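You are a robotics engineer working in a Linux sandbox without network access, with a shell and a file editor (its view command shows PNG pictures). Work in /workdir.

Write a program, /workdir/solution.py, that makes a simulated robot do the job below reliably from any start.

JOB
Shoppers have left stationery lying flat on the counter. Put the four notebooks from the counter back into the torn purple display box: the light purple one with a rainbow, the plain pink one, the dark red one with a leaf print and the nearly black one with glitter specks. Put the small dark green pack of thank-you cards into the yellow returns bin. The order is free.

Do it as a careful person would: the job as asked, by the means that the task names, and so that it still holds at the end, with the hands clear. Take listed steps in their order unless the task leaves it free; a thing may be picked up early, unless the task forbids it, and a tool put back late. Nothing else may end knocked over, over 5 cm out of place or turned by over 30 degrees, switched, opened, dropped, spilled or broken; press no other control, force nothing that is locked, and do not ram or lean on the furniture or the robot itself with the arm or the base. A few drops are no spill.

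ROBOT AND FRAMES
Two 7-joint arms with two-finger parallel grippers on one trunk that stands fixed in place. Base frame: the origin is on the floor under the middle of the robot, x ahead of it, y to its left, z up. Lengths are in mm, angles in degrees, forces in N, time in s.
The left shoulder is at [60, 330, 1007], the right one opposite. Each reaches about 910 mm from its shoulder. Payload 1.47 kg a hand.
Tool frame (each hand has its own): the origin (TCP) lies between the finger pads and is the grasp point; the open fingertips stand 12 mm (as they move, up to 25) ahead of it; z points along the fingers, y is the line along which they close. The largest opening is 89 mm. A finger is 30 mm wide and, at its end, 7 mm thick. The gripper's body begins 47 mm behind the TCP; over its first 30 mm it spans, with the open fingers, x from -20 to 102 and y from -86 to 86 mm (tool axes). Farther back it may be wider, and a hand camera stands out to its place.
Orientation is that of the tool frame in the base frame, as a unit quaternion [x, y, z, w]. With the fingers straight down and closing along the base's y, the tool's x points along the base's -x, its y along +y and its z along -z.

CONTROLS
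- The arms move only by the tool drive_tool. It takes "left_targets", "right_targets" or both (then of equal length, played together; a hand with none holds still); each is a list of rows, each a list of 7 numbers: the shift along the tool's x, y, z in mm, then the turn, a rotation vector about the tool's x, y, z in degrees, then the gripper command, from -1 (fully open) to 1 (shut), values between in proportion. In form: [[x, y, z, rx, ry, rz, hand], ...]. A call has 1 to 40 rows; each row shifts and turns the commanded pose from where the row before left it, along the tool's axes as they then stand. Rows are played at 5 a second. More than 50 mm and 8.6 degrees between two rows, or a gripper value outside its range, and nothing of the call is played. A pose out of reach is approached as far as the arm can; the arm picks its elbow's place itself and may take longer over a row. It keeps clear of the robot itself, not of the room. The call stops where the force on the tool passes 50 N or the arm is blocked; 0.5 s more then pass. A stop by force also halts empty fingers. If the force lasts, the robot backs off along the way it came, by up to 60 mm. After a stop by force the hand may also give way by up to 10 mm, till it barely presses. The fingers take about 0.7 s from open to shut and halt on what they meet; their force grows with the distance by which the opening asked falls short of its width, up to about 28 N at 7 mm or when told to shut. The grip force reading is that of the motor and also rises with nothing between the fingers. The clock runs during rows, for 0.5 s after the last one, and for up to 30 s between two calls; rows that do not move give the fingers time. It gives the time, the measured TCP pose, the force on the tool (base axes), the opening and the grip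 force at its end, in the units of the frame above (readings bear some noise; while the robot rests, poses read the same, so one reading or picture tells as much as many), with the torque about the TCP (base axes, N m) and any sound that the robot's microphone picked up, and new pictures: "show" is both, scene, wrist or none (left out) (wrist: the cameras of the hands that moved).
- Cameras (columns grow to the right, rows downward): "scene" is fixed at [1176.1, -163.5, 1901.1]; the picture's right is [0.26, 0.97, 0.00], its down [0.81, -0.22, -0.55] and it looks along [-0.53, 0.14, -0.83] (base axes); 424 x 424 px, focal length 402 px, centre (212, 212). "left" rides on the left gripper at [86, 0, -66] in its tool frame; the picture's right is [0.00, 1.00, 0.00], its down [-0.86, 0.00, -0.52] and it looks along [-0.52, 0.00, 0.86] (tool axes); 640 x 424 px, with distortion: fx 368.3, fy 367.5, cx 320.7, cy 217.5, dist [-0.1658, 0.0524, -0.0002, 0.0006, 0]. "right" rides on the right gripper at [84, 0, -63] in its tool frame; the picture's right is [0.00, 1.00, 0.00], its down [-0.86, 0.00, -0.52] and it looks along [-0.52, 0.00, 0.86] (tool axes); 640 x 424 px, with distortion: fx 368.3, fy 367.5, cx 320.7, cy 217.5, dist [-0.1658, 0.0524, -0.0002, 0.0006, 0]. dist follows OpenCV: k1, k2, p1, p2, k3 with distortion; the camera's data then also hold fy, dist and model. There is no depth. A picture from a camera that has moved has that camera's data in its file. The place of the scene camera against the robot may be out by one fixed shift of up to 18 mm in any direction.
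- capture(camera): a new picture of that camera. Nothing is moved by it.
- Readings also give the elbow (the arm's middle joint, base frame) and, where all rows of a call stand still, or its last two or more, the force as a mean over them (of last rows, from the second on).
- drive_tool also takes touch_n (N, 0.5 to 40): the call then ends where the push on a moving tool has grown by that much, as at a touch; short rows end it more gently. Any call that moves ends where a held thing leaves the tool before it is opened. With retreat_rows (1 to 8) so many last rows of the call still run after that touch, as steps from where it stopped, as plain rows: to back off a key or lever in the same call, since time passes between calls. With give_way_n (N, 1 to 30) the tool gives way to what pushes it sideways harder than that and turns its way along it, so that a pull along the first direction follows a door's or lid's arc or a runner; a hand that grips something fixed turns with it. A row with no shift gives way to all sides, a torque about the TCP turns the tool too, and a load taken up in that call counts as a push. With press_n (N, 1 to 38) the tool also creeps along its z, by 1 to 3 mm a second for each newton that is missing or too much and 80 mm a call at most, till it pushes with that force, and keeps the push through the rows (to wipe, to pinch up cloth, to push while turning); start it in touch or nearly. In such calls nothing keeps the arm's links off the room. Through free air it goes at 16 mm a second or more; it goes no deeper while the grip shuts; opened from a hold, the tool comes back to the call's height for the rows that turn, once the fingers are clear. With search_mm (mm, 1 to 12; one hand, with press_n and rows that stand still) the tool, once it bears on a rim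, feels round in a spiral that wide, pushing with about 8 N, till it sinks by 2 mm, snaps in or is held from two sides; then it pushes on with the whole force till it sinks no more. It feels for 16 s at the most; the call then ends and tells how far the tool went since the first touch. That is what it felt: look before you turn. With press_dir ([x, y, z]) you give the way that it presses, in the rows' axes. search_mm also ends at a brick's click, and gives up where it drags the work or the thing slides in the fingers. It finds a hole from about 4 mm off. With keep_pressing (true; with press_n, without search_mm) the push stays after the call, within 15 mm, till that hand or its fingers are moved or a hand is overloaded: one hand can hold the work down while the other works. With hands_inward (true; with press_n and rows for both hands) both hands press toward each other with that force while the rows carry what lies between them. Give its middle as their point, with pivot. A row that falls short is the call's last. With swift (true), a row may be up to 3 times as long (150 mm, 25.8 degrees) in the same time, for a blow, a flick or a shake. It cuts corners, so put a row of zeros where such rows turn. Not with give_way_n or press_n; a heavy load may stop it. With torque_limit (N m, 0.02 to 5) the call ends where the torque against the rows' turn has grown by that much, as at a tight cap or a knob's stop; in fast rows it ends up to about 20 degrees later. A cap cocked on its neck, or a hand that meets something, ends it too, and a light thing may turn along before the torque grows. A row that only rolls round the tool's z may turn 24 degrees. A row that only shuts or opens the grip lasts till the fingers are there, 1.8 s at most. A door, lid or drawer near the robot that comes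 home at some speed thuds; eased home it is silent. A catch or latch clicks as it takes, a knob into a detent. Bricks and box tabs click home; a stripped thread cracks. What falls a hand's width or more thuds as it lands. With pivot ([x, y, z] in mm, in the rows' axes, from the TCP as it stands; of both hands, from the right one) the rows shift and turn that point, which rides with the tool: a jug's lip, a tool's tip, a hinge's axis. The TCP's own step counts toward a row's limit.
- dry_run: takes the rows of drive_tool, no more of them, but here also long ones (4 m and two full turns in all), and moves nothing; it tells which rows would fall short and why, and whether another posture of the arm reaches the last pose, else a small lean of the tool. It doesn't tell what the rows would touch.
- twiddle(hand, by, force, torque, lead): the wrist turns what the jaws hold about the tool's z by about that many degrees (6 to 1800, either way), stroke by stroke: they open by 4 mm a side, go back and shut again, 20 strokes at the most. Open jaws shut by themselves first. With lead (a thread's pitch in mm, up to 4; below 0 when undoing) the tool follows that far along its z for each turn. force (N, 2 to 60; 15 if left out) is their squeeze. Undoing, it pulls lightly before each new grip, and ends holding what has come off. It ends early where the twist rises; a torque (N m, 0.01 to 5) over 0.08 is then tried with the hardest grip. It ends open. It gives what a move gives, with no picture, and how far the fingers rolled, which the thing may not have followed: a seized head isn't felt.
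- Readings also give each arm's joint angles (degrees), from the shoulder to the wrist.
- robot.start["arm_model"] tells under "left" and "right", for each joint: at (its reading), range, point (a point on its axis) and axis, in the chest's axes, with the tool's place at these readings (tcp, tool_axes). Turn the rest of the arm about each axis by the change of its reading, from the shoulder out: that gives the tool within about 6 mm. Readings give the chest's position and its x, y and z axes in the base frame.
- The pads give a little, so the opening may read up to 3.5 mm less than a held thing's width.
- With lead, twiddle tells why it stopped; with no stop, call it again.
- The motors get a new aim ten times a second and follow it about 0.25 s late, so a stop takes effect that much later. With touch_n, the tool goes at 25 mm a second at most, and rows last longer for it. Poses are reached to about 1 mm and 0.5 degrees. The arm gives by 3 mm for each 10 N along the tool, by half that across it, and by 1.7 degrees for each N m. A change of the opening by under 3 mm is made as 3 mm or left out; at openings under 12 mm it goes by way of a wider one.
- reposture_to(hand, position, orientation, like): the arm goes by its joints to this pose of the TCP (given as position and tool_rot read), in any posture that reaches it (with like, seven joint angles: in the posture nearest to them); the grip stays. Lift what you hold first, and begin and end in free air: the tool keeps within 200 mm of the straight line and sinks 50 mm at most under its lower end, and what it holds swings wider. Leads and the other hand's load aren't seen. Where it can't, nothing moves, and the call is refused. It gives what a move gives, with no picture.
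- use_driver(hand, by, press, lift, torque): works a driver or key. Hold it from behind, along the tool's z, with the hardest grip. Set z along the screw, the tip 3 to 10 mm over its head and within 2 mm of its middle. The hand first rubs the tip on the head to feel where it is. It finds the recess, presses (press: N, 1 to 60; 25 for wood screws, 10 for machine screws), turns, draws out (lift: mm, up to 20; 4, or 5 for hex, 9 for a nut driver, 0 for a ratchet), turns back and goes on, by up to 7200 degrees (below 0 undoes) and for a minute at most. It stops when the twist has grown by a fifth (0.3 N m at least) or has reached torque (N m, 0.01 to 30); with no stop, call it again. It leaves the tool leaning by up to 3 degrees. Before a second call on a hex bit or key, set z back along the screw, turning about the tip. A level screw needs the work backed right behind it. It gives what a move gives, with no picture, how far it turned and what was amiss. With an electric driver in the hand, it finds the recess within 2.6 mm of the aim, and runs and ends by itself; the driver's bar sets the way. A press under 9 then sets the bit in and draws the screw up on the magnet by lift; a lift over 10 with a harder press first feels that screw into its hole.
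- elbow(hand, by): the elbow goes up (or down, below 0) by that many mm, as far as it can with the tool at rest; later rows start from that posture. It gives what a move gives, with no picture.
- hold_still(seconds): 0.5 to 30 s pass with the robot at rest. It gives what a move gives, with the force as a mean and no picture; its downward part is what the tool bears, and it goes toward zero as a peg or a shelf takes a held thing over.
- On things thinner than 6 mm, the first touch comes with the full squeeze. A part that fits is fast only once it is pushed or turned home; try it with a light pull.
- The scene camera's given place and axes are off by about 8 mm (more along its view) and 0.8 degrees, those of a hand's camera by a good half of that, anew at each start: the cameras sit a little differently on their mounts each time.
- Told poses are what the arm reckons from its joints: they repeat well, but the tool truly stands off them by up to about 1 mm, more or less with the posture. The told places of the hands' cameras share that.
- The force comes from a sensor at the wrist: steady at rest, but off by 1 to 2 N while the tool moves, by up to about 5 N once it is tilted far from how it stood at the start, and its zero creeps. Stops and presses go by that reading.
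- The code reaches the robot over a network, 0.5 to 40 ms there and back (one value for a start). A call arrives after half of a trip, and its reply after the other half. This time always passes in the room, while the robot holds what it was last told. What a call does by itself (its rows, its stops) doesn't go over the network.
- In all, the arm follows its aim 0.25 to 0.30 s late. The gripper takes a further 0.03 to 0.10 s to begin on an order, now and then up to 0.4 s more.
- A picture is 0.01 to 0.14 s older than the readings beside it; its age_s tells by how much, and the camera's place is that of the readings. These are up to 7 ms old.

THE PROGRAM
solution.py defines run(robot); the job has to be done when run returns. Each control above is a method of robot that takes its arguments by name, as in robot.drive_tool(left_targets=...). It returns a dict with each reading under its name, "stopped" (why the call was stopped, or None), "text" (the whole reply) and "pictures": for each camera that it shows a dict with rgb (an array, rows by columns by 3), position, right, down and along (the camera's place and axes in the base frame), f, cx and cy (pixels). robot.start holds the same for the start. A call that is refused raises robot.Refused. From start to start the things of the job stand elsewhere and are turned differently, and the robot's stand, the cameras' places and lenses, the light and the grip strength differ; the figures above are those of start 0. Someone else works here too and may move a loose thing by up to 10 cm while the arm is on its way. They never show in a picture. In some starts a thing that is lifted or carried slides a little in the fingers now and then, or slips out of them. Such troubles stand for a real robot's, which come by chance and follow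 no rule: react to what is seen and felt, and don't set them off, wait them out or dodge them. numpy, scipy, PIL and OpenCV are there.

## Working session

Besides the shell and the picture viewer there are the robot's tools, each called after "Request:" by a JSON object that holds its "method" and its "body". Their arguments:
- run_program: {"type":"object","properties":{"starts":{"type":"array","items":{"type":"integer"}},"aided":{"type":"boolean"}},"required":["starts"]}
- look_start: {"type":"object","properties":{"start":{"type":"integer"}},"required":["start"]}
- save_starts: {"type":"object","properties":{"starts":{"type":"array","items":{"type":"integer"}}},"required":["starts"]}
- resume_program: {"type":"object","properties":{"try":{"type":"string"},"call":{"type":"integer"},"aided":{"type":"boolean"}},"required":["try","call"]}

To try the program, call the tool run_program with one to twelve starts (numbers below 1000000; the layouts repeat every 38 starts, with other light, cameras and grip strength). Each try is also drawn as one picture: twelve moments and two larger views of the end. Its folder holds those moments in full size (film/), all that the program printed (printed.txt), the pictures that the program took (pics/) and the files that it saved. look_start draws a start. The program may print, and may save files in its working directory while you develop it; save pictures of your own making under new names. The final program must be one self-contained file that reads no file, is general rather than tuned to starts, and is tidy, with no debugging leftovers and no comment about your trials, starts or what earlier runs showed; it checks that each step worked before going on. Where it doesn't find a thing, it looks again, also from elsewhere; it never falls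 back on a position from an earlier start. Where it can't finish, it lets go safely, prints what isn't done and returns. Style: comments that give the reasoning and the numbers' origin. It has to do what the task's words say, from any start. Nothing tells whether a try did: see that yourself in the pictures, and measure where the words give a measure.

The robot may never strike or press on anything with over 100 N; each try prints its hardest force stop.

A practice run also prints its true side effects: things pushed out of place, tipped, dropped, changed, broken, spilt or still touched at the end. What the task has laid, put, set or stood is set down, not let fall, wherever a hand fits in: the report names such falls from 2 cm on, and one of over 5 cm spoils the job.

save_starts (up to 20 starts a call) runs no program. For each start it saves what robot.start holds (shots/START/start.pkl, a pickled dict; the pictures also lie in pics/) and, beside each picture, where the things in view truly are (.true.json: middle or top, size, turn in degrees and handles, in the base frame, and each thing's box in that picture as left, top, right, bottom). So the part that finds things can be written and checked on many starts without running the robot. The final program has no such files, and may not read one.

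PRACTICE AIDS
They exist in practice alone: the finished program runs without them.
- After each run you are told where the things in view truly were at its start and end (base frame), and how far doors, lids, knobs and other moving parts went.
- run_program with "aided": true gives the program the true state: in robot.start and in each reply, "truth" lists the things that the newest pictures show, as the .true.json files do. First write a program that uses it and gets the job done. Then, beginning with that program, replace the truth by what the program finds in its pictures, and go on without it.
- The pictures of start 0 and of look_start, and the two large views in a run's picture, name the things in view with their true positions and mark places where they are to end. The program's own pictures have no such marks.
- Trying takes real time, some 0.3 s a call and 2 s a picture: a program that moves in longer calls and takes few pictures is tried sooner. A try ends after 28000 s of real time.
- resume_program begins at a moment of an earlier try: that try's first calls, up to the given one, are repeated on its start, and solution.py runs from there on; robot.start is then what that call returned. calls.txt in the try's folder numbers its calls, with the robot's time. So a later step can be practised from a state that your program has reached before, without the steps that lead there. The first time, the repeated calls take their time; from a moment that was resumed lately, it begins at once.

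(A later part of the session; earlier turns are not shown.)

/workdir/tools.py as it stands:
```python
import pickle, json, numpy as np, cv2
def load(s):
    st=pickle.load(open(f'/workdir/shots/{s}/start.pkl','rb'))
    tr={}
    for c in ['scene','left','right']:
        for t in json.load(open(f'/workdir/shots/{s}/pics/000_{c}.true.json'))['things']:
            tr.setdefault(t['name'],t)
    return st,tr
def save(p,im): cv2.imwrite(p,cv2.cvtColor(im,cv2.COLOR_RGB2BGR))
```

View /workdir/tmp/m1.png

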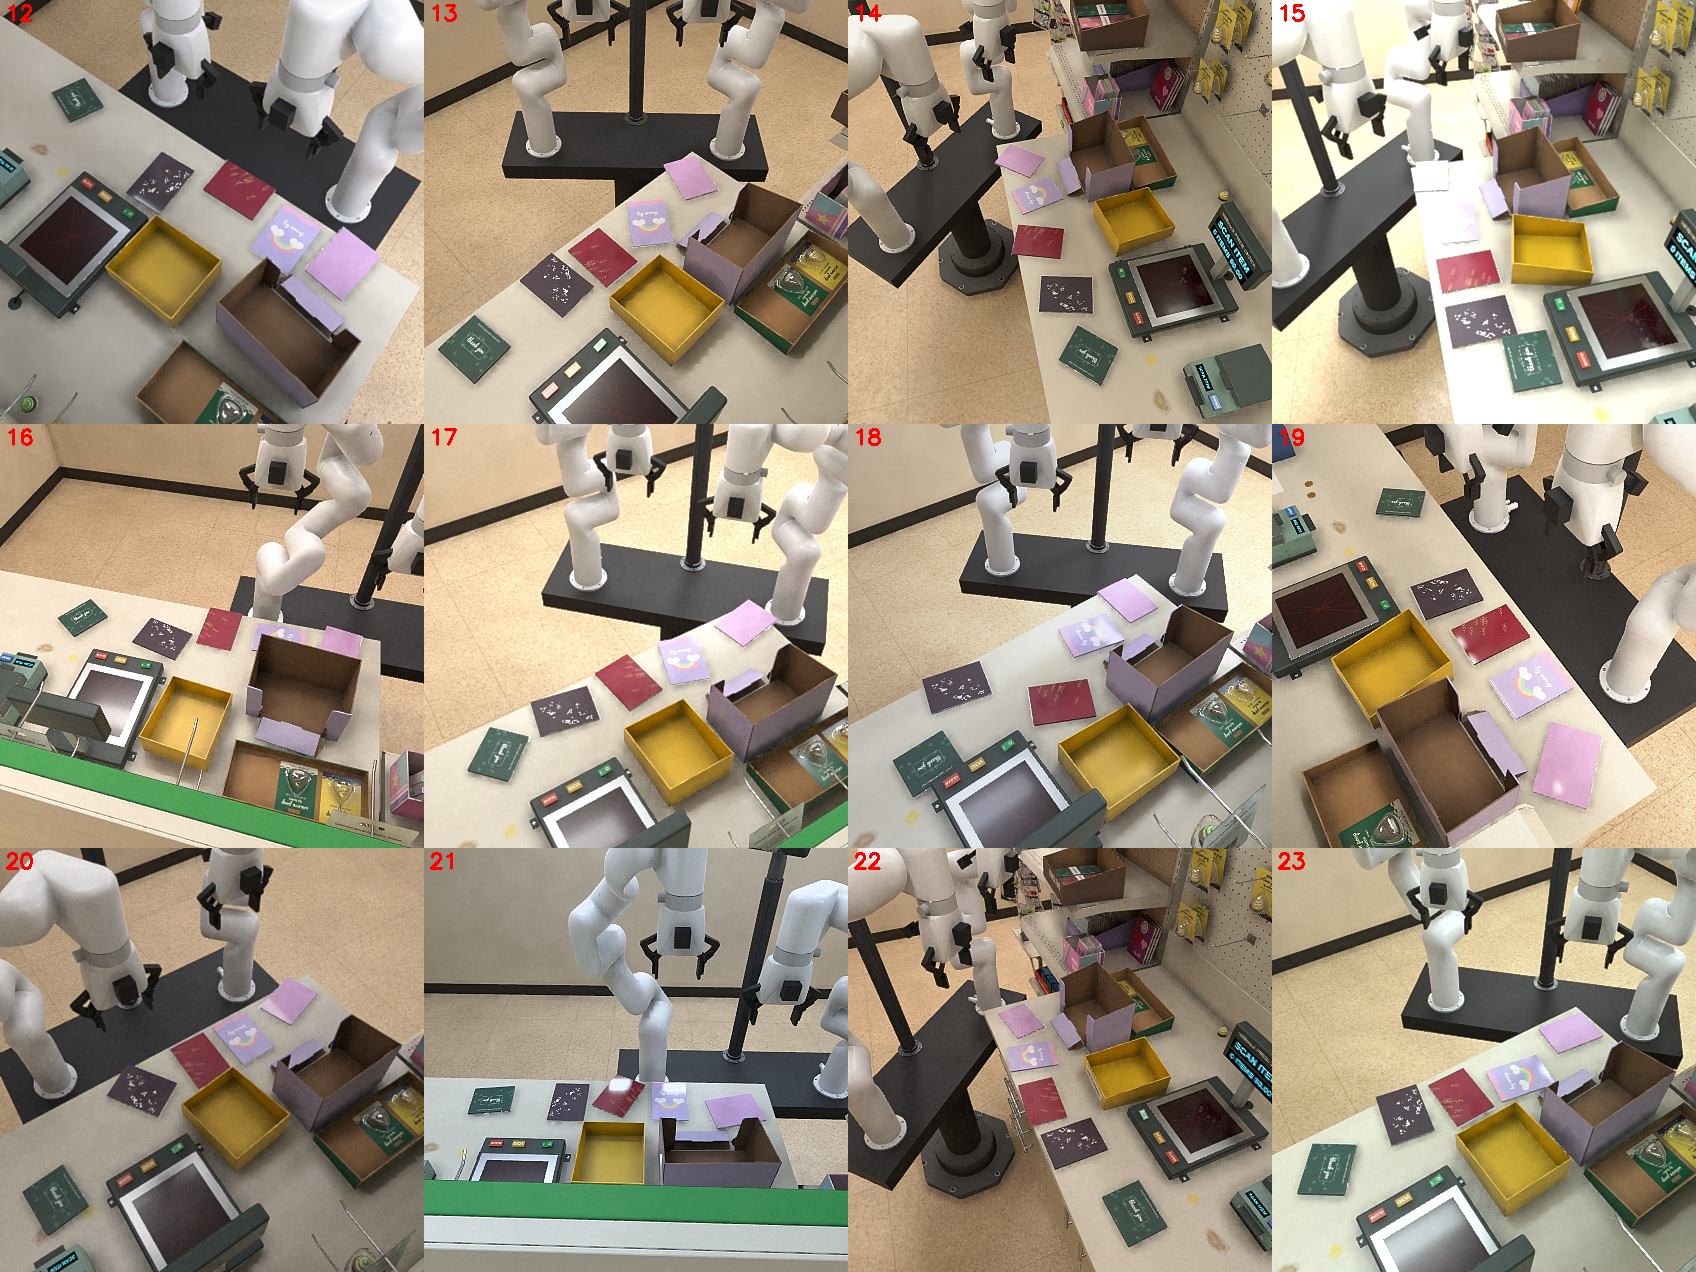

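View /workdir/tmp/m2.png

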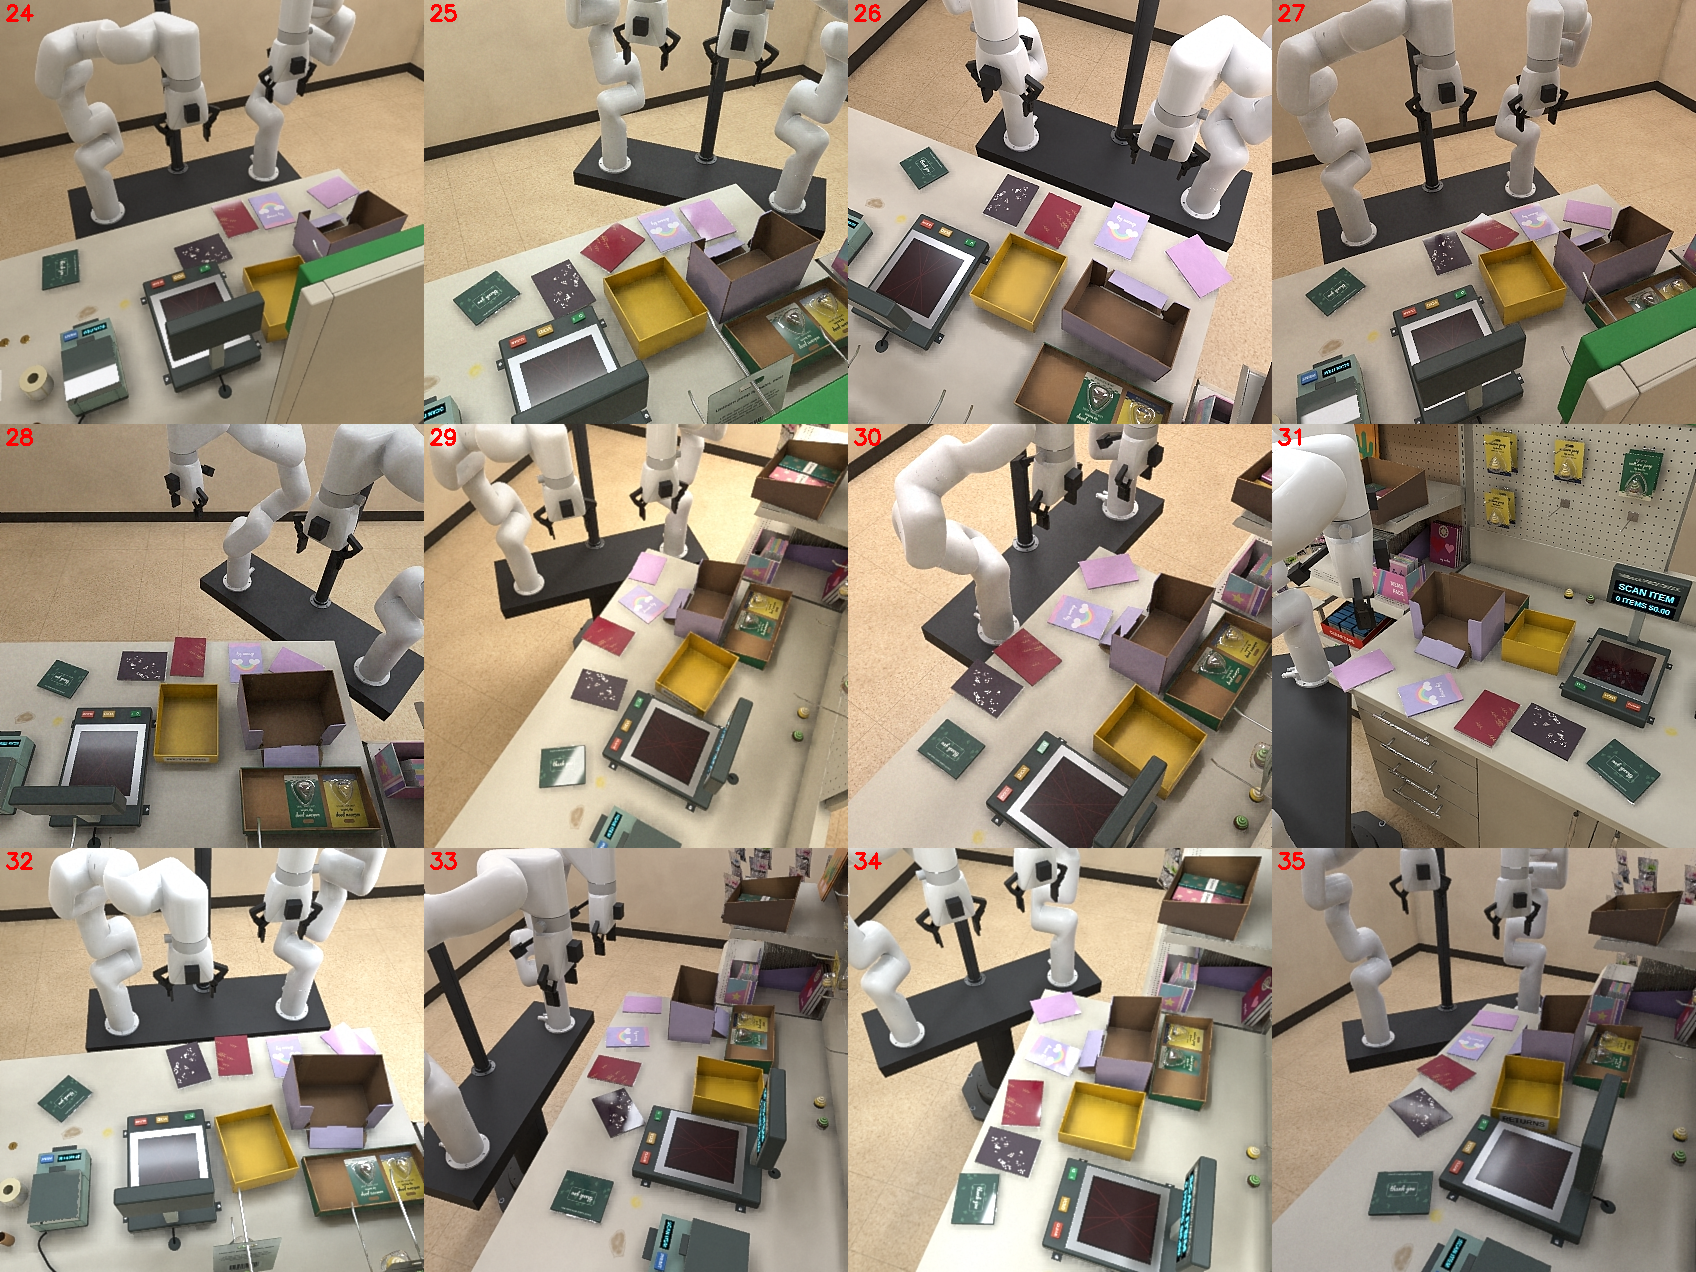

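```bash
cd /workdir; python3 -c "
from tools import *
ims=[]
for s in [1,2,3,9,15,33]:
    st,tr=load(s)
    ims.append(np.hstack([st['pictures'][c]['rgb'] for c in ['right','left']]))
save('tmp/w0.png',np.vstack(ims[:3]));save('tmp/w1.png',np.vstack(ims[3:]))
for s in range(38):
    st,tr=load(s)
    print(s,st['left_position'],st['left_tool_rot'],st['left_joint angles'],st['right_position'],st['right_joint angles'],st['chest position'])
"
```

```text
0 [307.7, 89.4, 1282.8] [0.0, 1.0, 0.0, 0.0] [40.1, -10.3, 3.2, 73.2, 0.7, 117.1, -136.5] [364.0, -144.2, 1218.9] [64.2, -18.2, -24.0, 91.1, -7.6, 105.5, -140.7] [0.1, 0.0, 1007.0]
1 [314.4, -62.5, 1219.1] [0.0, 1.0, 0.0, 0.0] [54.7, 6.8, 2.7, 66.2, -0.4, 106.9, -122.7] [261.4, -292.6, 1295.0] [73.0, -39.3, -21.9, 85.7, -17.9, 130.0, -135.9] [-0.0, 0.1, 1007.1]
2 [350.4, 175.3, 1270.2] [0.0, 1.0, 0.0, 0.0] [55.4, -16.4, -19.2, 80.3, -5.9, 115.1, -145.5] [327.1, -329.6, 1271.0] [-60.8, -34.3, 29.0, 87.7, 18.6, 121.5, 153.8] [-0.0, 0.0, 1006.9]
3 [329.8, 212.6, 1240.6] [0.0, 1.0, -0.001, 0.001] [57.9, -27.8, -20.2, 94.3, -10.0, 111.6, -143.8] [369.6, -130.3, 1247.0] [50.2, -11.3, -13.8, 81.1, -2.9, 109.8, -144.4] [0.0, 0.0, 1006.9]
4 [368.9, 130.5, 1219.5] [0.001, 1.0, 0.0, 0.001] [55.7, -14.9, -17.6, 89.2, -4.7, 105.0, -142.6] [344.4, -186.5, 1246.2] [70.2, -24.2, -27.4, 89.2, -11.7, 112.1, -139.6] [0.0, 0.0, 1006.9]
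5 [318.1, -36.9, 1218.7] [0.0, 1.0, 0.0, 0.0] [42.9, 2.4, 12.5, 71.8, -0.5, 105.8, -124.7] [286.6, -363.6, 1299.7] [-69.5, -34.9, 24.8, 82.2, 17.9, 128.7, 142.7] [-0.1, 0.0, 1007.0]
6 [275.9, 162.6, 1274.0] [0.001, 1.0, 0.0, 0.001] [50.7, -24.6, -7.3, 87.1, -3.5, 117.3, -137.7] [386.1, -63.7, 1219.2] [34.9, -3.5, 4.1, 78.5, 0.3, 105.1, -140.9] [0.1, -0.1, 1007.0]
7 [375.3, 112.5, 1218.9] [0.0, 1.0, 0.0, 0.0] [43.7, -11.3, -7.4, 86.6, -1.5, 104.6, -144.0] [284.1, -148.5, 1309.5] [53.7, -16.5, -9.4, 72.8, -3.3, 123.4, -137.2] [-0.0, -0.1, 1006.9]
8 [362.0, 150.1, 1219.0] [0.001, 1.0, 0.0, 0.0] [73.2, -20.8, -29.8, 91.8, -10.6, 106.2, -138.0] [311.4, -74.9, 1289.5] [34.8, -6.7, 9.0, 67.9, 1.2, 118.6, -135.7] [-0.0, 0.1, 1006.8]
9 [355.4, 164.1, 1247.6] [0.0, 1.0, 0.0, 0.0] [99.4, -27.8, -42.6, 84.9, -20.4, 114.9, -128.7] [303.4, -103.4, 1265.0] [38.4, -15.3, 3.3, 81.6, 0.9, 113.6, -138.0] [-0.1, 0.1, 1007.1]
10 [324.4, 219.3, 1256.1] [0.0, 1.0, -0.001, 0.0] [65.2, -28.5, -23.8, 90.4, -12.2, 115.4, -141.3] [382.0, -85.8, 1219.2] [33.4, -7.0, 3.3, 82.4, 0.4, 104.7, -143.2] [-0.3, 0.1, 1006.9]
11 [281.9, 151.0, 1292.9] [0.001, 1.0, -0.002, 0.001] [40.2, -19.6, -0.9, 79.5, -0.3, 120.0, -140.9] [383.4, -81.8, 1218.7] [34.3, -6.2, 2.9, 81.6, 0.3, 104.7, -142.7] [0.0, 0.1, 1007.0]
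12 [324.9, 218.5, 1255.1] [0.0, 1.0, 0.0, 0.0] [75.6, -30.8, -28.4, 90.3, -15.8, 116.5, -136.6] [319.2, -23.4, 1219.0] [44.2, -7.5, 4.9, 82.8, 0.7, 104.6, -130.8] [0.1, 0.0, 1007.0]
13 [286.0, 145.0, 1291.9] [0.0, 1.0, 0.0, 0.0] [44.6, -18.5, -3.4, 78.8, -1.2, 119.7, -139.2] [299.6, -112.9, 1298.7] [40.3, -11.8, 1.4, 71.2, 0.3, 120.5, -138.2] [0.1, 0.0, 1007.1]
14 [311.5, 75.1, 1287.8] [0.0, 1.0, 0.0, 0.0] [42.2, -6.9, 2.8, 68.6, 0.4, 118.3, -134.9] [337.8, -197.5, 1259.8] [75.5, -25.7, -29.9, 86.4, -13.9, 115.6, -138.0] [0.0, 0.0, 1007.0]
15 [359.5, 155.2, 1241.8] [0.0, 1.0, 0.0, 0.0] [85.5, -21.8, -37.3, 85.8, -14.0, 111.2, -134.9] [352.3, -170.2, 1219.1] [70.4, -24.3, -27.6, 94.5, -11.5, 107.0, -138.5] [0.0, 0.0, 1006.9]
16 [319.5, -25.3, 1218.8] [0.0, 1.0, 0.0, 0.0] [45.8, 0.4, 8.2, 74.1, -0.1, 105.5, -126.1] [213.8, -328.1, 1305.3] [-66.9, -44.0, 16.7, 85.1, 16.7, 136.4, 137.6] [0.1, -0.1, 1006.9]
17 [363.4, 144.7, 1256.9] [0.0, 1.0, 0.0, 0.0] [56.6, -12.9, -19.3, 80.1, -4.6, 112.1, -144.0] [299.8, -114.2, 1294.8] [42.7, -12.6, -0.5, 72.9, -0.2, 119.7, -137.7] [-0.0, 0.1, 1007.0]
18 [294.3, 126.5, 1312.3] [0.0, 1.0, 0.0, 0.001] [39.9, -11.7, 0.8, 68.0, 0.1, 123.6, -139.2] [369.9, -126.3, 1218.9] [54.6, -14.1, -16.7, 88.7, -4.1, 104.9, -142.8] [0.0, -0.2, 1006.9]
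19 [280.6, 272.3, 1282.2] [0.0, 1.0, 0.001, 0.0] [67.0, -36.0, -21.8, 88.4, -15.5, 124.6, -139.9] [320.0, -17.3, 1219.0] [45.7, -6.5, 4.1, 81.8, 0.5, 104.7, -130.1] [-0.0, -0.1, 1006.9]
20 [288.3, 139.5, 1288.5] [0.0, 1.0, 0.0, 0.0] [47.1, -18.1, -4.7, 79.1, -1.7, 119.0, -138.2] [358.4, -158.7, 1244.6] [69.9, -18.7, -28.1, 85.8, -9.3, 110.6, -140.2] [-0.1, -0.1, 1007.0]
21 [314.9, -59.2, 1218.8] [0.0, 1.0, 0.0, 0.0] [42.6, 6.3, 16.1, 67.2, -1.9, 106.7, -121.9] [266.0, -287.7, 1308.6] [77.0, -36.6, -23.6, 80.4, -18.7, 132.3, -135.2] [0.0, -0.1, 1007.1]
22 [288.6, 139.3, 1318.7] [-0.001, 1.0, 0.0, 0.0] [42.5, -12.7, -1.9, 67.5, -0.5, 125.2, -139.5] [298.6, -115.5, 1264.4] [43.5, -17.4, -1.0, 83.6, -0.3, 113.7, -137.7] [-0.0, 0.1, 1007.0]
23 [381.0, 89.8, 1218.9] [0.0, 1.0, 0.0, 0.0] [33.0, -7.6, 3.3, 83.0, 0.5, 104.6, -143.6] [319.0, -226.8, 1219.2] [68.9, -35.6, -25.0, 101.2, -15.3, 111.1, -137.6] [0.0, 0.0, 1007.1]
24 [322.8, 221.3, 1254.4] [0.001, 1.0, 0.0, 0.0] [83.4, -33.9, -31.1, 90.4, -19.0, 118.1, -132.5] [381.7, -86.1, 1218.5] [32.7, -7.0, 3.9, 82.3, 0.6, 104.7, -143.0] [0.0, 0.2, 1006.9]
25 [307.4, 89.1, 1280.8] [0.001, 1.0, 0.0, -0.001] [38.4, -10.6, 4.5, 73.9, 1.0, 116.7, -136.8] [287.3, -142.1, 1274.5] [50.7, -20.9, -7.0, 84.3, -2.7, 116.4, -136.9] [-0.0, -0.1, 1007.1]
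26 [348.0, 179.0, 1219.2] [0.0, 1.0, 0.0, 0.0] [55.7, -23.5, -18.6, 95.8, -7.5, 106.4, -143.5] [357.0, -161.3, 1259.0] [72.0, -17.5, -29.9, 81.7, -9.4, 113.3, -140.5] [0.1, 0.1, 1007.0]
27 [333.7, 205.0, 1218.9] [0.0, 1.0, 0.0, 0.0] [58.8, -28.8, -20.6, 99.0, -10.3, 108.0, -142.6] [317.3, -47.7, 1261.1] [41.1, -6.4, 5.7, 73.7, 0.7, 112.6, -132.8] [0.0, 0.1, 1007.0]
28 [302.4, 104.2, 1292.2] [0.003, 1.0, 0.001, 0.0] [35.8, -11.4, 5.5, 72.2, 1.2, 119.2, -138.6] [326.8, -330.6, 1229.9] [-62.6, -40.9, 29.1, 99.0, 20.8, 116.5, 149.7] [-0.1, -0.1, 1007.1]
29 [370.4, 125.2, 1219.4] [0.001, 1.0, -0.001, 0.0] [62.4, -14.6, -22.5, 88.4, -5.7, 105.0, -141.0] [366.3, -138.0, 1219.2] [62.3, -16.9, -22.6, 90.3, -6.6, 105.2, -141.2] [-0.1, 0.1, 1006.8]
30 [315.6, -52.4, 1218.5] [0.0, 1.0, 0.001, 0.0] [52.4, 5.1, 4.3, 68.5, -0.4, 106.5, -123.5] [262.8, -291.2, 1280.7] [70.5, -40.9, -21.2, 90.2, -17.4, 127.3, -136.7] [0.1, -0.1, 1007.0]
31 [299.0, 115.0, 1270.1] [-0.001, 1.0, 0.0, 0.0] [43.8, -16.5, -1.2, 81.7, -0.4, 114.8, -137.5] [305.5, -96.8, 1249.8] [41.8, -16.0, 1.2, 85.3, 0.4, 110.7, -136.9] [-0.1, 0.0, 1006.9]
32 [283.2, 150.4, 1291.5] [0.0, 1.0, 0.0, 0.0] [50.3, -19.7, -7.1, 79.6, -2.8, 119.9, -137.8] [382.8, -81.3, 1218.7] [32.8, -6.3, 4.3, 81.6, 0.5, 104.7, -142.9] [0.0, -0.1, 1007.2]
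33 [354.1, 166.5, 1219.3] [0.0, 1.0, 0.0, 0.0] [46.5, -20.4, -12.2, 94.3, -4.3, 105.5, -146.2] [363.2, -146.6, 1252.2] [60.4, -14.1, -22.0, 81.8, -5.6, 111.3, -143.0] [0.1, -0.1, 1007.0]
34 [292.4, 129.9, 1274.7] [0.001, 1.0, 0.0, 0.0] [44.1, -18.5, -2.2, 82.5, -0.8, 116.0, -138.4] [305.3, -97.7, 1256.3] [41.7, -15.4, 1.2, 83.5, 0.4, 111.9, -137.0] [-0.1, -0.0, 1006.9]
35 [381.1, 90.5, 1219.3] [0.0, 1.0, 0.0, 0.0] [32.8, -7.8, 3.3, 83.1, 0.5, 104.6, -143.7] [285.1, -146.1, 1286.8] [50.2, -19.7, -6.9, 80.6, -2.6, 118.9, -137.5] [0.1, 0.1, 1006.8]
36 [308.9, 85.9, 1290.3] [0.0, 1.0, 0.0, 0.0] [35.0, -8.4, 7.7, 69.5, 1.3, 118.8, -136.8] [291.9, -132.6, 1313.3] [56.5, -12.9, -11.4, 68.6, -3.1, 123.9, -136.1] [0.0, 0.1, 1007.1]
37 [342.6, 189.9, 1218.8] [0.0, 1.0, 0.0, 0.0] [72.1, -28.6, -28.0, 96.9, -13.7, 108.3, -137.3] [381.5, -91.7, 1218.9] [33.6, -7.7, 2.6, 83.1, 0.3, 104.7, -143.6] [-0.1, -0.1, 1006.8]
```

View /workdir/tmp/w0.png

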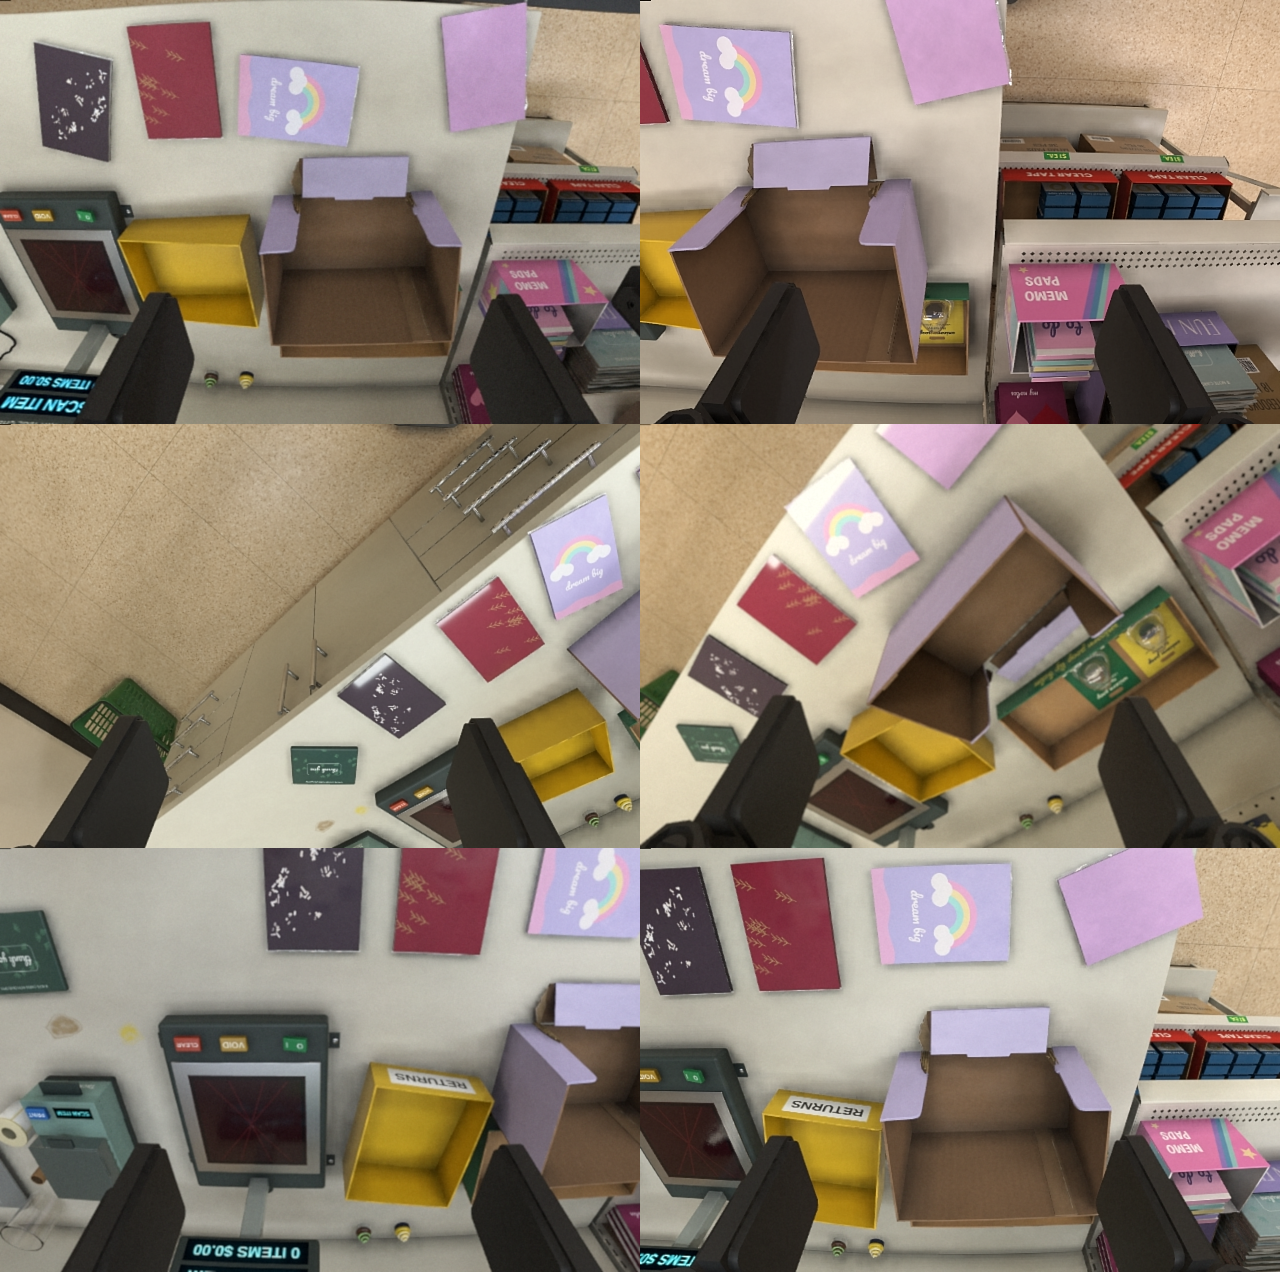

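View /workdir/tmp/w1.png

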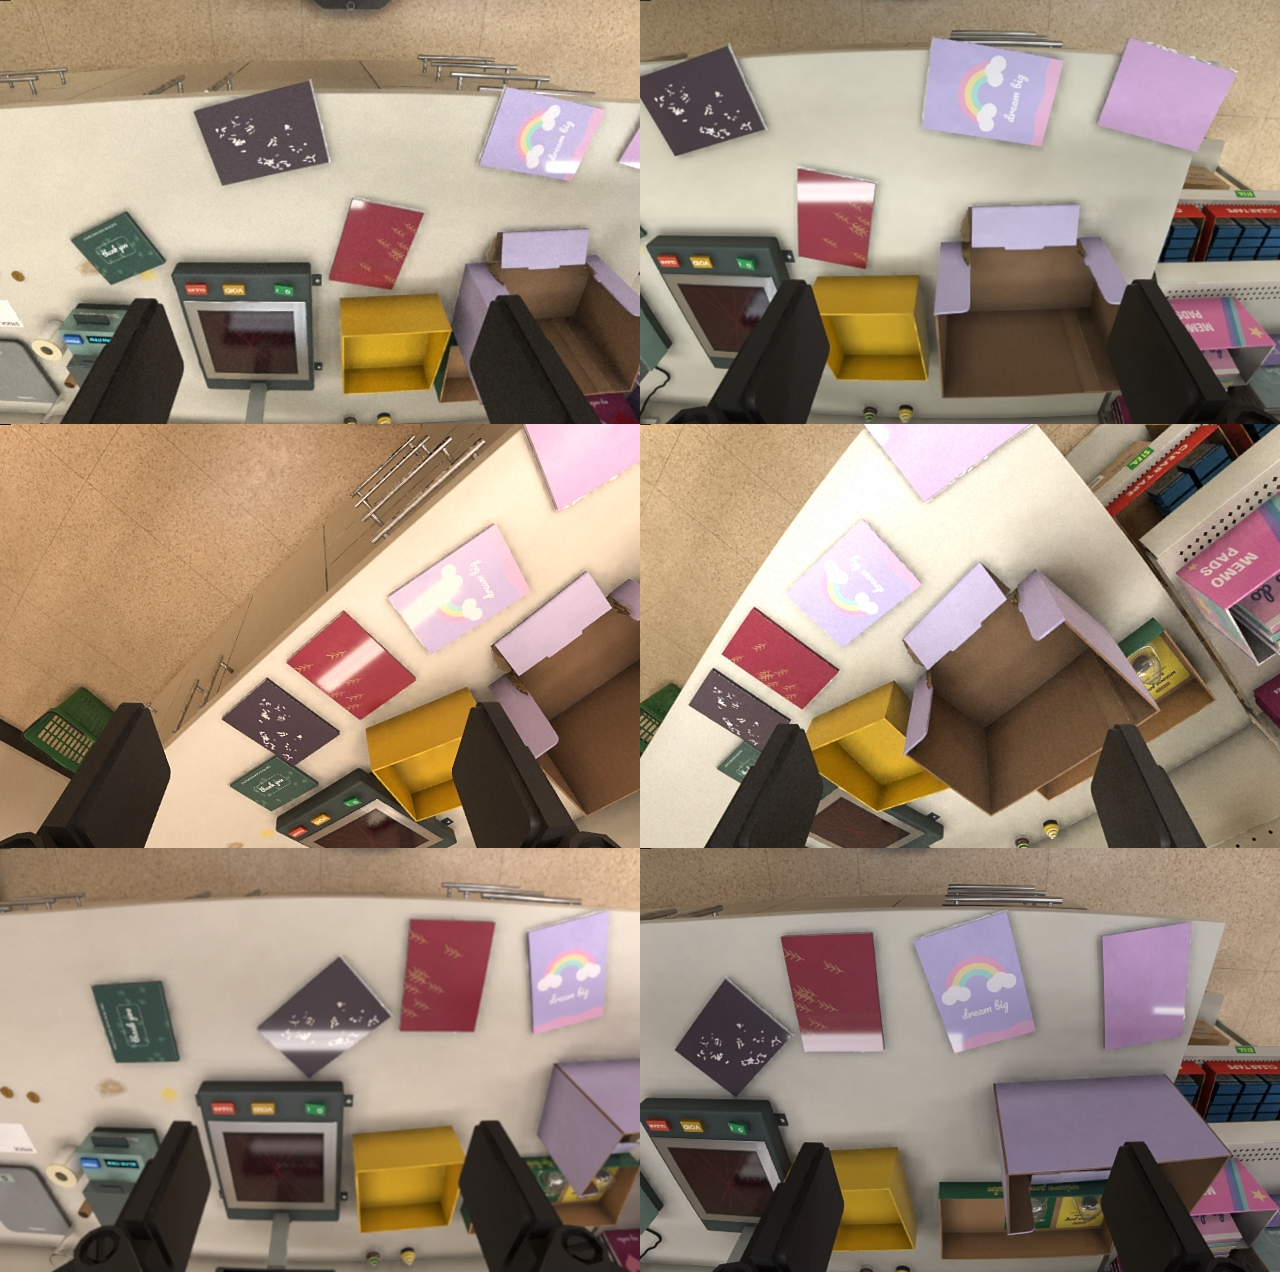

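```bash
cd /workdir; cat >> tools.py <<'E'
def project(cam,P):
    d=np.asarray(P,float)-cam['position']
    z=d@cam['along']; x=d@cam['right']/z; y=d@cam['down']/z
    r2=x*x+y*y
    ok=(z>10)&(r2<1.9)
    if 'dist' in cam:
        k1,k2,p1,p2,k3=cam['dist']; g=1+k1*r2+k2*r2**2+k3*r2**3
        x,y=x*g+2*p1*x*y+p2*(r2+2*x*x), y*g+p1*(r2+2*y*y)+2*p2*x*y
    u=cam['cx']+cam['f']*x; v=cam['cy']+cam.get('fy',cam['f'])*y
    return np.stack([np.where(ok,u,-1e4),np.where(ok,v,-1e4)],-1)
def ray(cam,uv):
    uv=np.atleast_2d(np.array(uv,float))
    K=np.array([[cam['f'],0,cam['cx']],[0,cam.get('fy',cam['f']),cam['cy']],[0,0,1]])
    n=cv2.undistortPointsIter(uv[:,None],K,np.array(cam.get('dist',np.zeros(5)),float),None,None,(3,50,1e-9))[:,0]
    return n[:,:1]*cam['right']+n[:,1:]*cam['down']+cam['along']
def onplane(cam,uv,z):
    r=ray(cam,uv); return cam['position']+r*((z-cam['position'][2])/r[:,2:])
def tri(obs):
    A=np.zeros((3,3));b=np.zeros(3)
    for cam,uv in obs:
        r=ray(cam,uv)[0]; r/=np.linalg.norm(r); M=np.eye(3)-np.outer(r,r); A+=M; b+=M@cam['position']
    return np.linalg.solve(A,b)
def top(cam,z,x0,x1,y0,y1,res=1.5,grid=True):
    xs=np.arange(x1,x0,-res); ys=np.arange(y1,y0,-res)
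    X,Y=np.meshgrid(xs,ys,indexing='ij')
    uv=project(cam,np.stack([X,Y,X*0+z],-1)).astype(np.float32)
    im=cv2.remap(cam['rgb'],uv[...,0],uv[...,1],cv2.INTER_LINEAR)
    if grid:
        for x in range(int(np.ceil(x0/100))*100,x1,100):
            r=int((x1-x)/res); im[min(r,len(xs)-1),::3]=(0,0,255); cv2.putText(im,str(x),(0,r),0,0.4,(255,0,0),1)
        for y in range(int(np.ceil(y0/100))*100,y1,100):
            c=int((y1-y)/res); im[::3,min(c,len(ys)-1)]=(0,0,255); cv2.putText(im,str(y),(c,10),0,0.4,(255,0,0),1)
    return im
def loadpic(path):
    import json
    c=json.load(open(path[:-4]+'.json'))
    c={k:(np.array(v) if isinstance(v,list) else v) for k,v in c.items()}
    c['rgb']=cv2.imread(path)[...,::-1].copy(); return c
E
python3 -c "
from tools import *
ims=[]
for s,c,z in [(9,'left',860),(9,'scene',860),(9,'scene',740),(13,'scene',740)]:
    st,tr=load(s)
    ims.append(top(st['pictures'][c],z,-200,900,-600,650))
save('tmp/t.png',np.vstack([np.hstack(ims[:2]),np.hstack(ims[2:])]))
im=load(31)[0]['pictures']['scene']['rgb']; im2=load(14)[0]['pictures']['scene']['rgb']
save('tmp/t2.png',cv2.resize(np.hstack([im,im2]),None,fx=2,fy=2,interpolation=cv2.INTER_CUBIC))
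"
```

```text
(no output)
```

View /workdir/tmp/t.png

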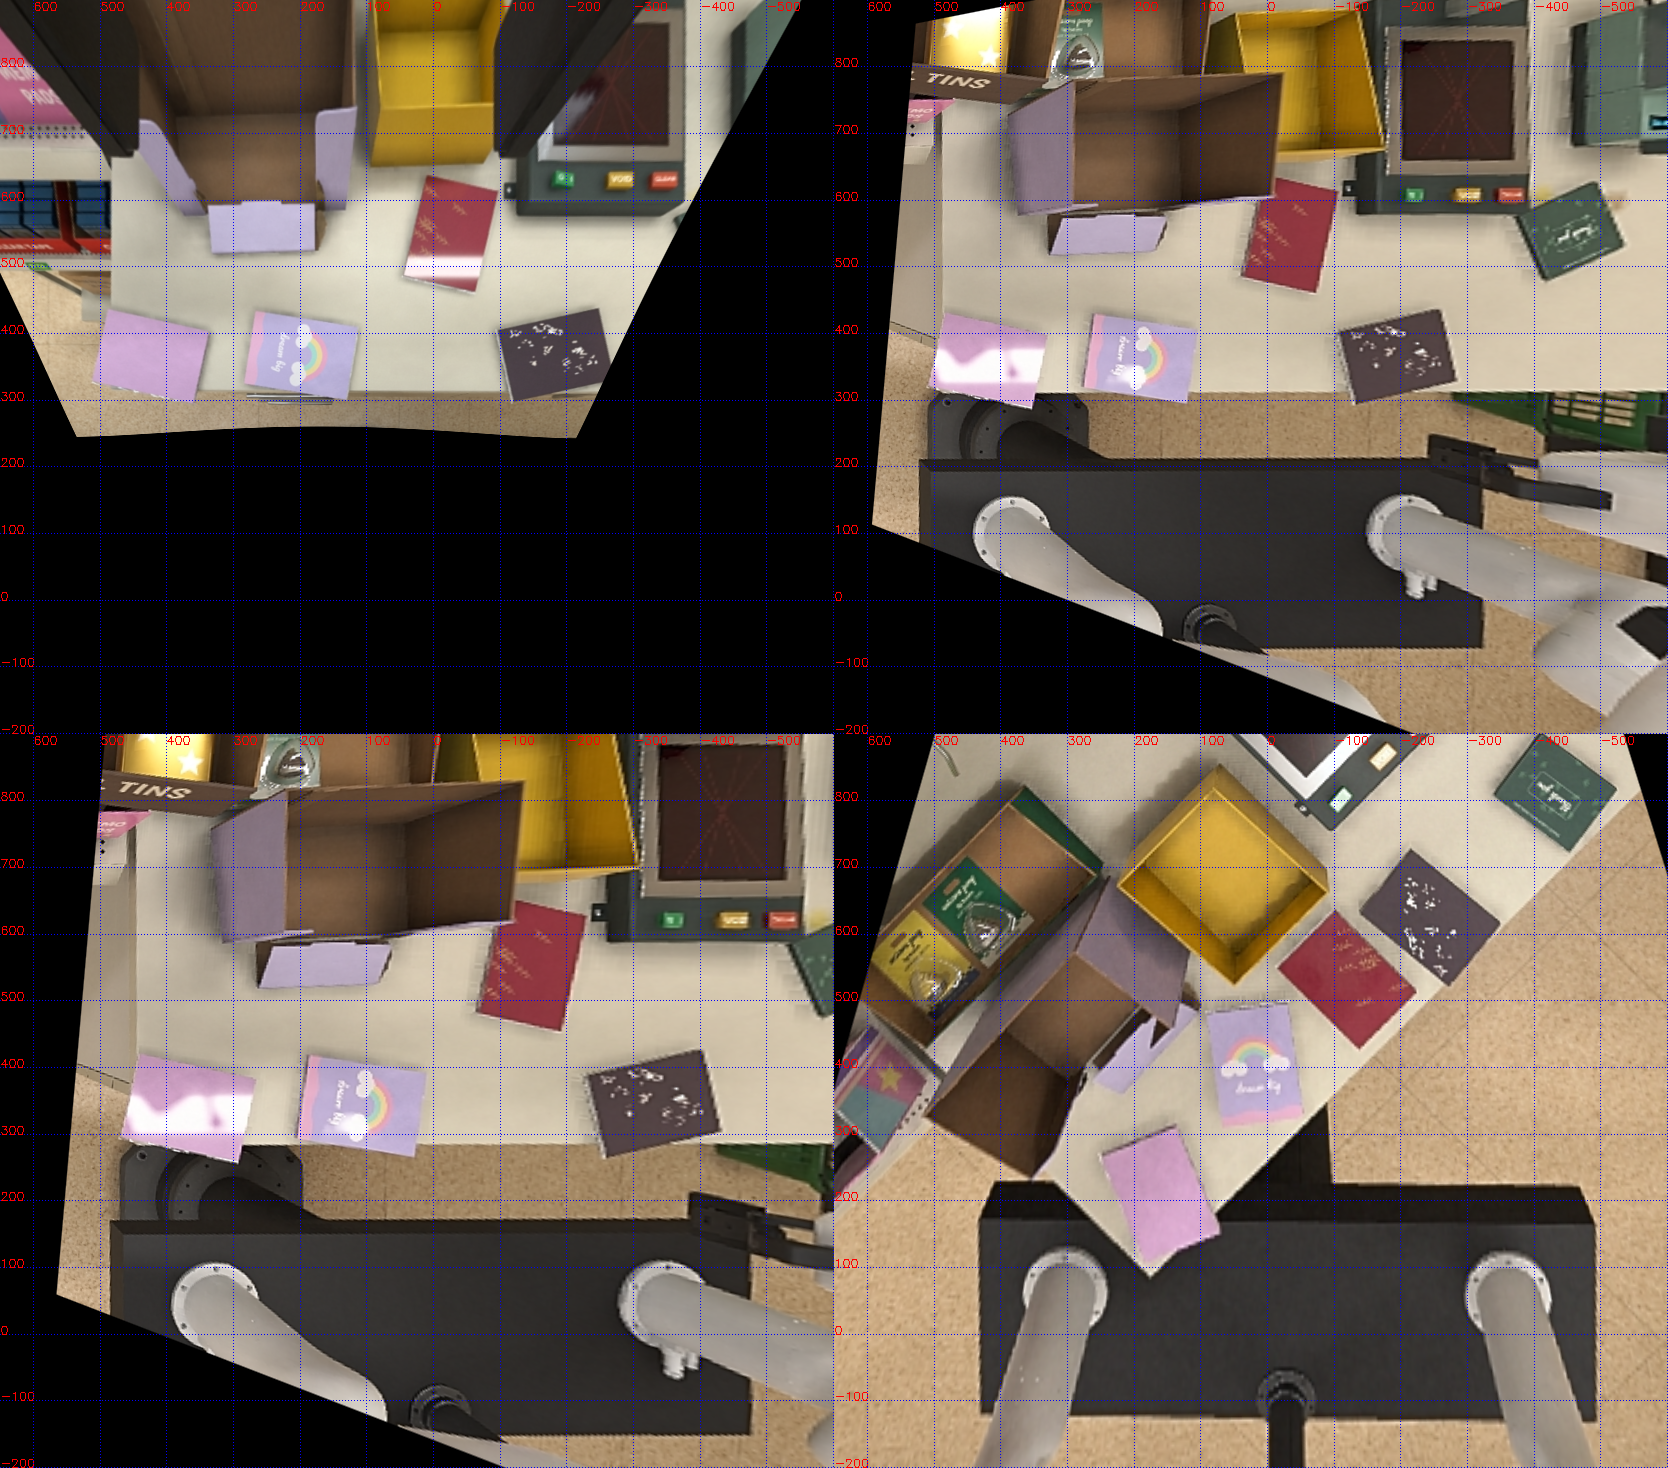

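View /workdir/tmp/t2.png

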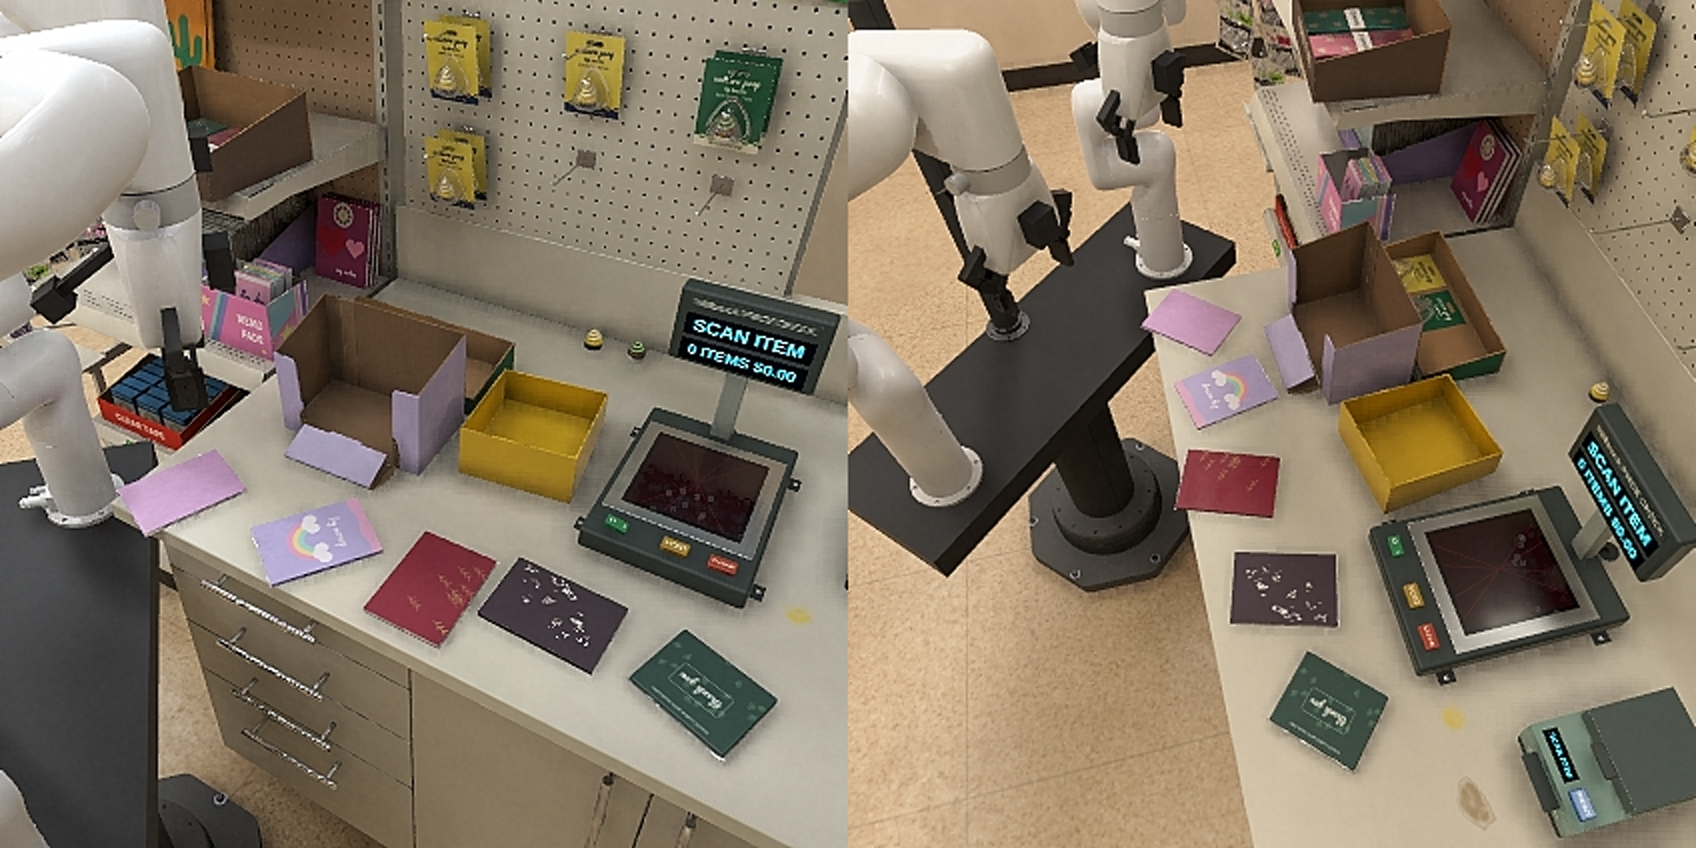

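```bash
cd /workdir; mkdir -p exp; cat > exp/lib.py <<'E'
import numpy as np, cv2, time
from scipy.spatial.transform import Rotation as Rot
def unit(v): v=np.array(v,float); return v/np.linalg.norm(v)
def frame(z,x):
    z=unit(z); x=unit(np.array(x,float)-z*np.dot(x,z)); return np.column_stack([x,np.cross(z,x),z])
def rotv(v): return Rot.from_rotvec(np.radians(v)).as_matrix()
class Bot:
    def __init__(s,robot):
        s.r=robot; s.last=robot.start; s.g={'left':-1,'right':-1}; s.truth={}; s.note(robot.start)
    def note(s,rep):
        if 'left_position' in rep: s.last=rep
        for t in rep.get('truth',[]) or []: s.truth[t['name']]=t
        return rep
    def pose(s,h): return np.array(s.last[h+'_position']),Rot.from_quat(s.last[h+'_tool_rot']).as_matrix()
    def rows(s,h,poses,g=None,step=40,turn=7):
        p,R=s.pose(h); out=[]
        if g is not None: s.g[h]=g
        for p1,R1 in poses:
            p1=np.array(p1,float); R1=R if R1 is None else R1
            w=Rot.from_matrix(R.T@R1).as_rotvec(degrees=True)
            n=max(1,int(np.ceil(max(np.linalg.norm(p1-p)/step,np.linalg.norm(w)/turn))))
            d=(p1-p)/n
            for i in range(n):
                out.append([*map(float,R.T@d),*map(float,w/n),float(s.g[h])]); R=R@rotv(w/n)
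            p=p1
        return out
    def move(s,h,p,R=None,g=None,step=40,turn=7,quiet=False,**k):
        rows=s.rows(h,[(p,R)],g,step,turn)
        t=time.time()
        for i in range(0,len(rows),40):
            rep=s.note(s.r.drive_tool(**{h+'_targets':rows[i:i+40]},**k))
            if rep['stopped']: break
        if not quiet: s.show(h,'move %d rows %.1fs'%(len(rows),time.time()-t))
        return rep
    def show(s,h,tag=''):
        r=s.last; print(tag,'| t',r['clock'],'p',r[h+'_position'],'F',r[h+'_force'],'T',r[h+'_torque'],'gap',r[h+'_finger_gap'],r[h+'_grip_force'],'q',r[h+'_joint angles'],'stop',r['stopped'])
    def cap(s,c): return s.note(s.r.capture(camera=c))['pictures'][c]
DOWN=frame([0,0,-1],[-1,0,0])
E
cat exp/lib.py > solution.py; cat >> solution.py <<'E'
def run(robot):
    b=Bot(robot); print(robot.start['truth'])
    b.move('left',[560,260,1200],DOWN); b.cap('left')
    b.move('left',[600,260,1180],frame([-0.4,0,-1],[-1,0,0])); r=robot.capture(camera='left'); print(r['text'],r.keys())
    b.move('left',[450,200,1150],frame([0.3,0.2,-1],[-1,0,0])); b.cap('left')
    b.move('left',[400,300,1250],frame([1,0,-0.6],[0,0,-1])); b.cap('left')
    b.move('left',[400,300,1250],frame([1,0.5,-0.6],[0,0,-1])); b.cap('left')
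    b.move('left',[400,250,1250],frame([1,-0.3,-0.3],[0,0,-1])); b.cap('left')
    b.move('left',[350,300,1250],DOWN)
    n=b.truth['leaf notebook']; c=np.array(n['centre'])
    b.move('right',[c[0],c[1],1000],DOWN,g=-0.5); b.cap('right')
    b.move('right',[c[0],c[1],900],DOWN)
    r=b.move('right',[c[0],c[1],870],DOWN,touch_n=3,step=5); print(r['text']); b.cap('right'); b.cap('scene')
    p,R=b.pose('right')
    r=b.move('right',p+[-80,0,0],DOWN,step=10,press_n=6); print(r['text']); b.cap('right'); print(b.truth['leaf notebook'])
    p,R=b.pose('right')
    r=b.move('right',p,rotv([0,0,40])@DOWN,press_n=6,turn=4); print(r['text']); b.cap('right'); print(b.truth['leaf notebook'])
    p,R=b.pose('right')
    r=b.move('right',p+[-60,0,0],R,step=20); print(r['text']); b.cap('right'); print(b.truth['leaf notebook'])
    p,R=b.pose('right')
    b.move('right',p+[0,0,150],R); b.cap('right'); print(b.truth['leaf notebook'])
    t=time.time()
    r=robot.dry_run(right_targets=b.rows('right',[([280,-500,863],frame([1,-1,0],[-1,-1,0]))])); print(r['text'],r.keys(),time.time()-t)
    for p,R in [([280,-500,1000],frame([1,-1,0],[-1,-1,0])),([400,-400,1100],DOWN)]:
        t=time.time()
        try:
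            r=b.note(robot.reposture_to(hand='right',position=p,orientation=list(Rot.from_matrix(R).as_quat()))); print(r['text'],time.time()-t)
        except robot.Refused as e: print('refused',e)
        b.cap('scene')
E
```

```text
(no output)
```

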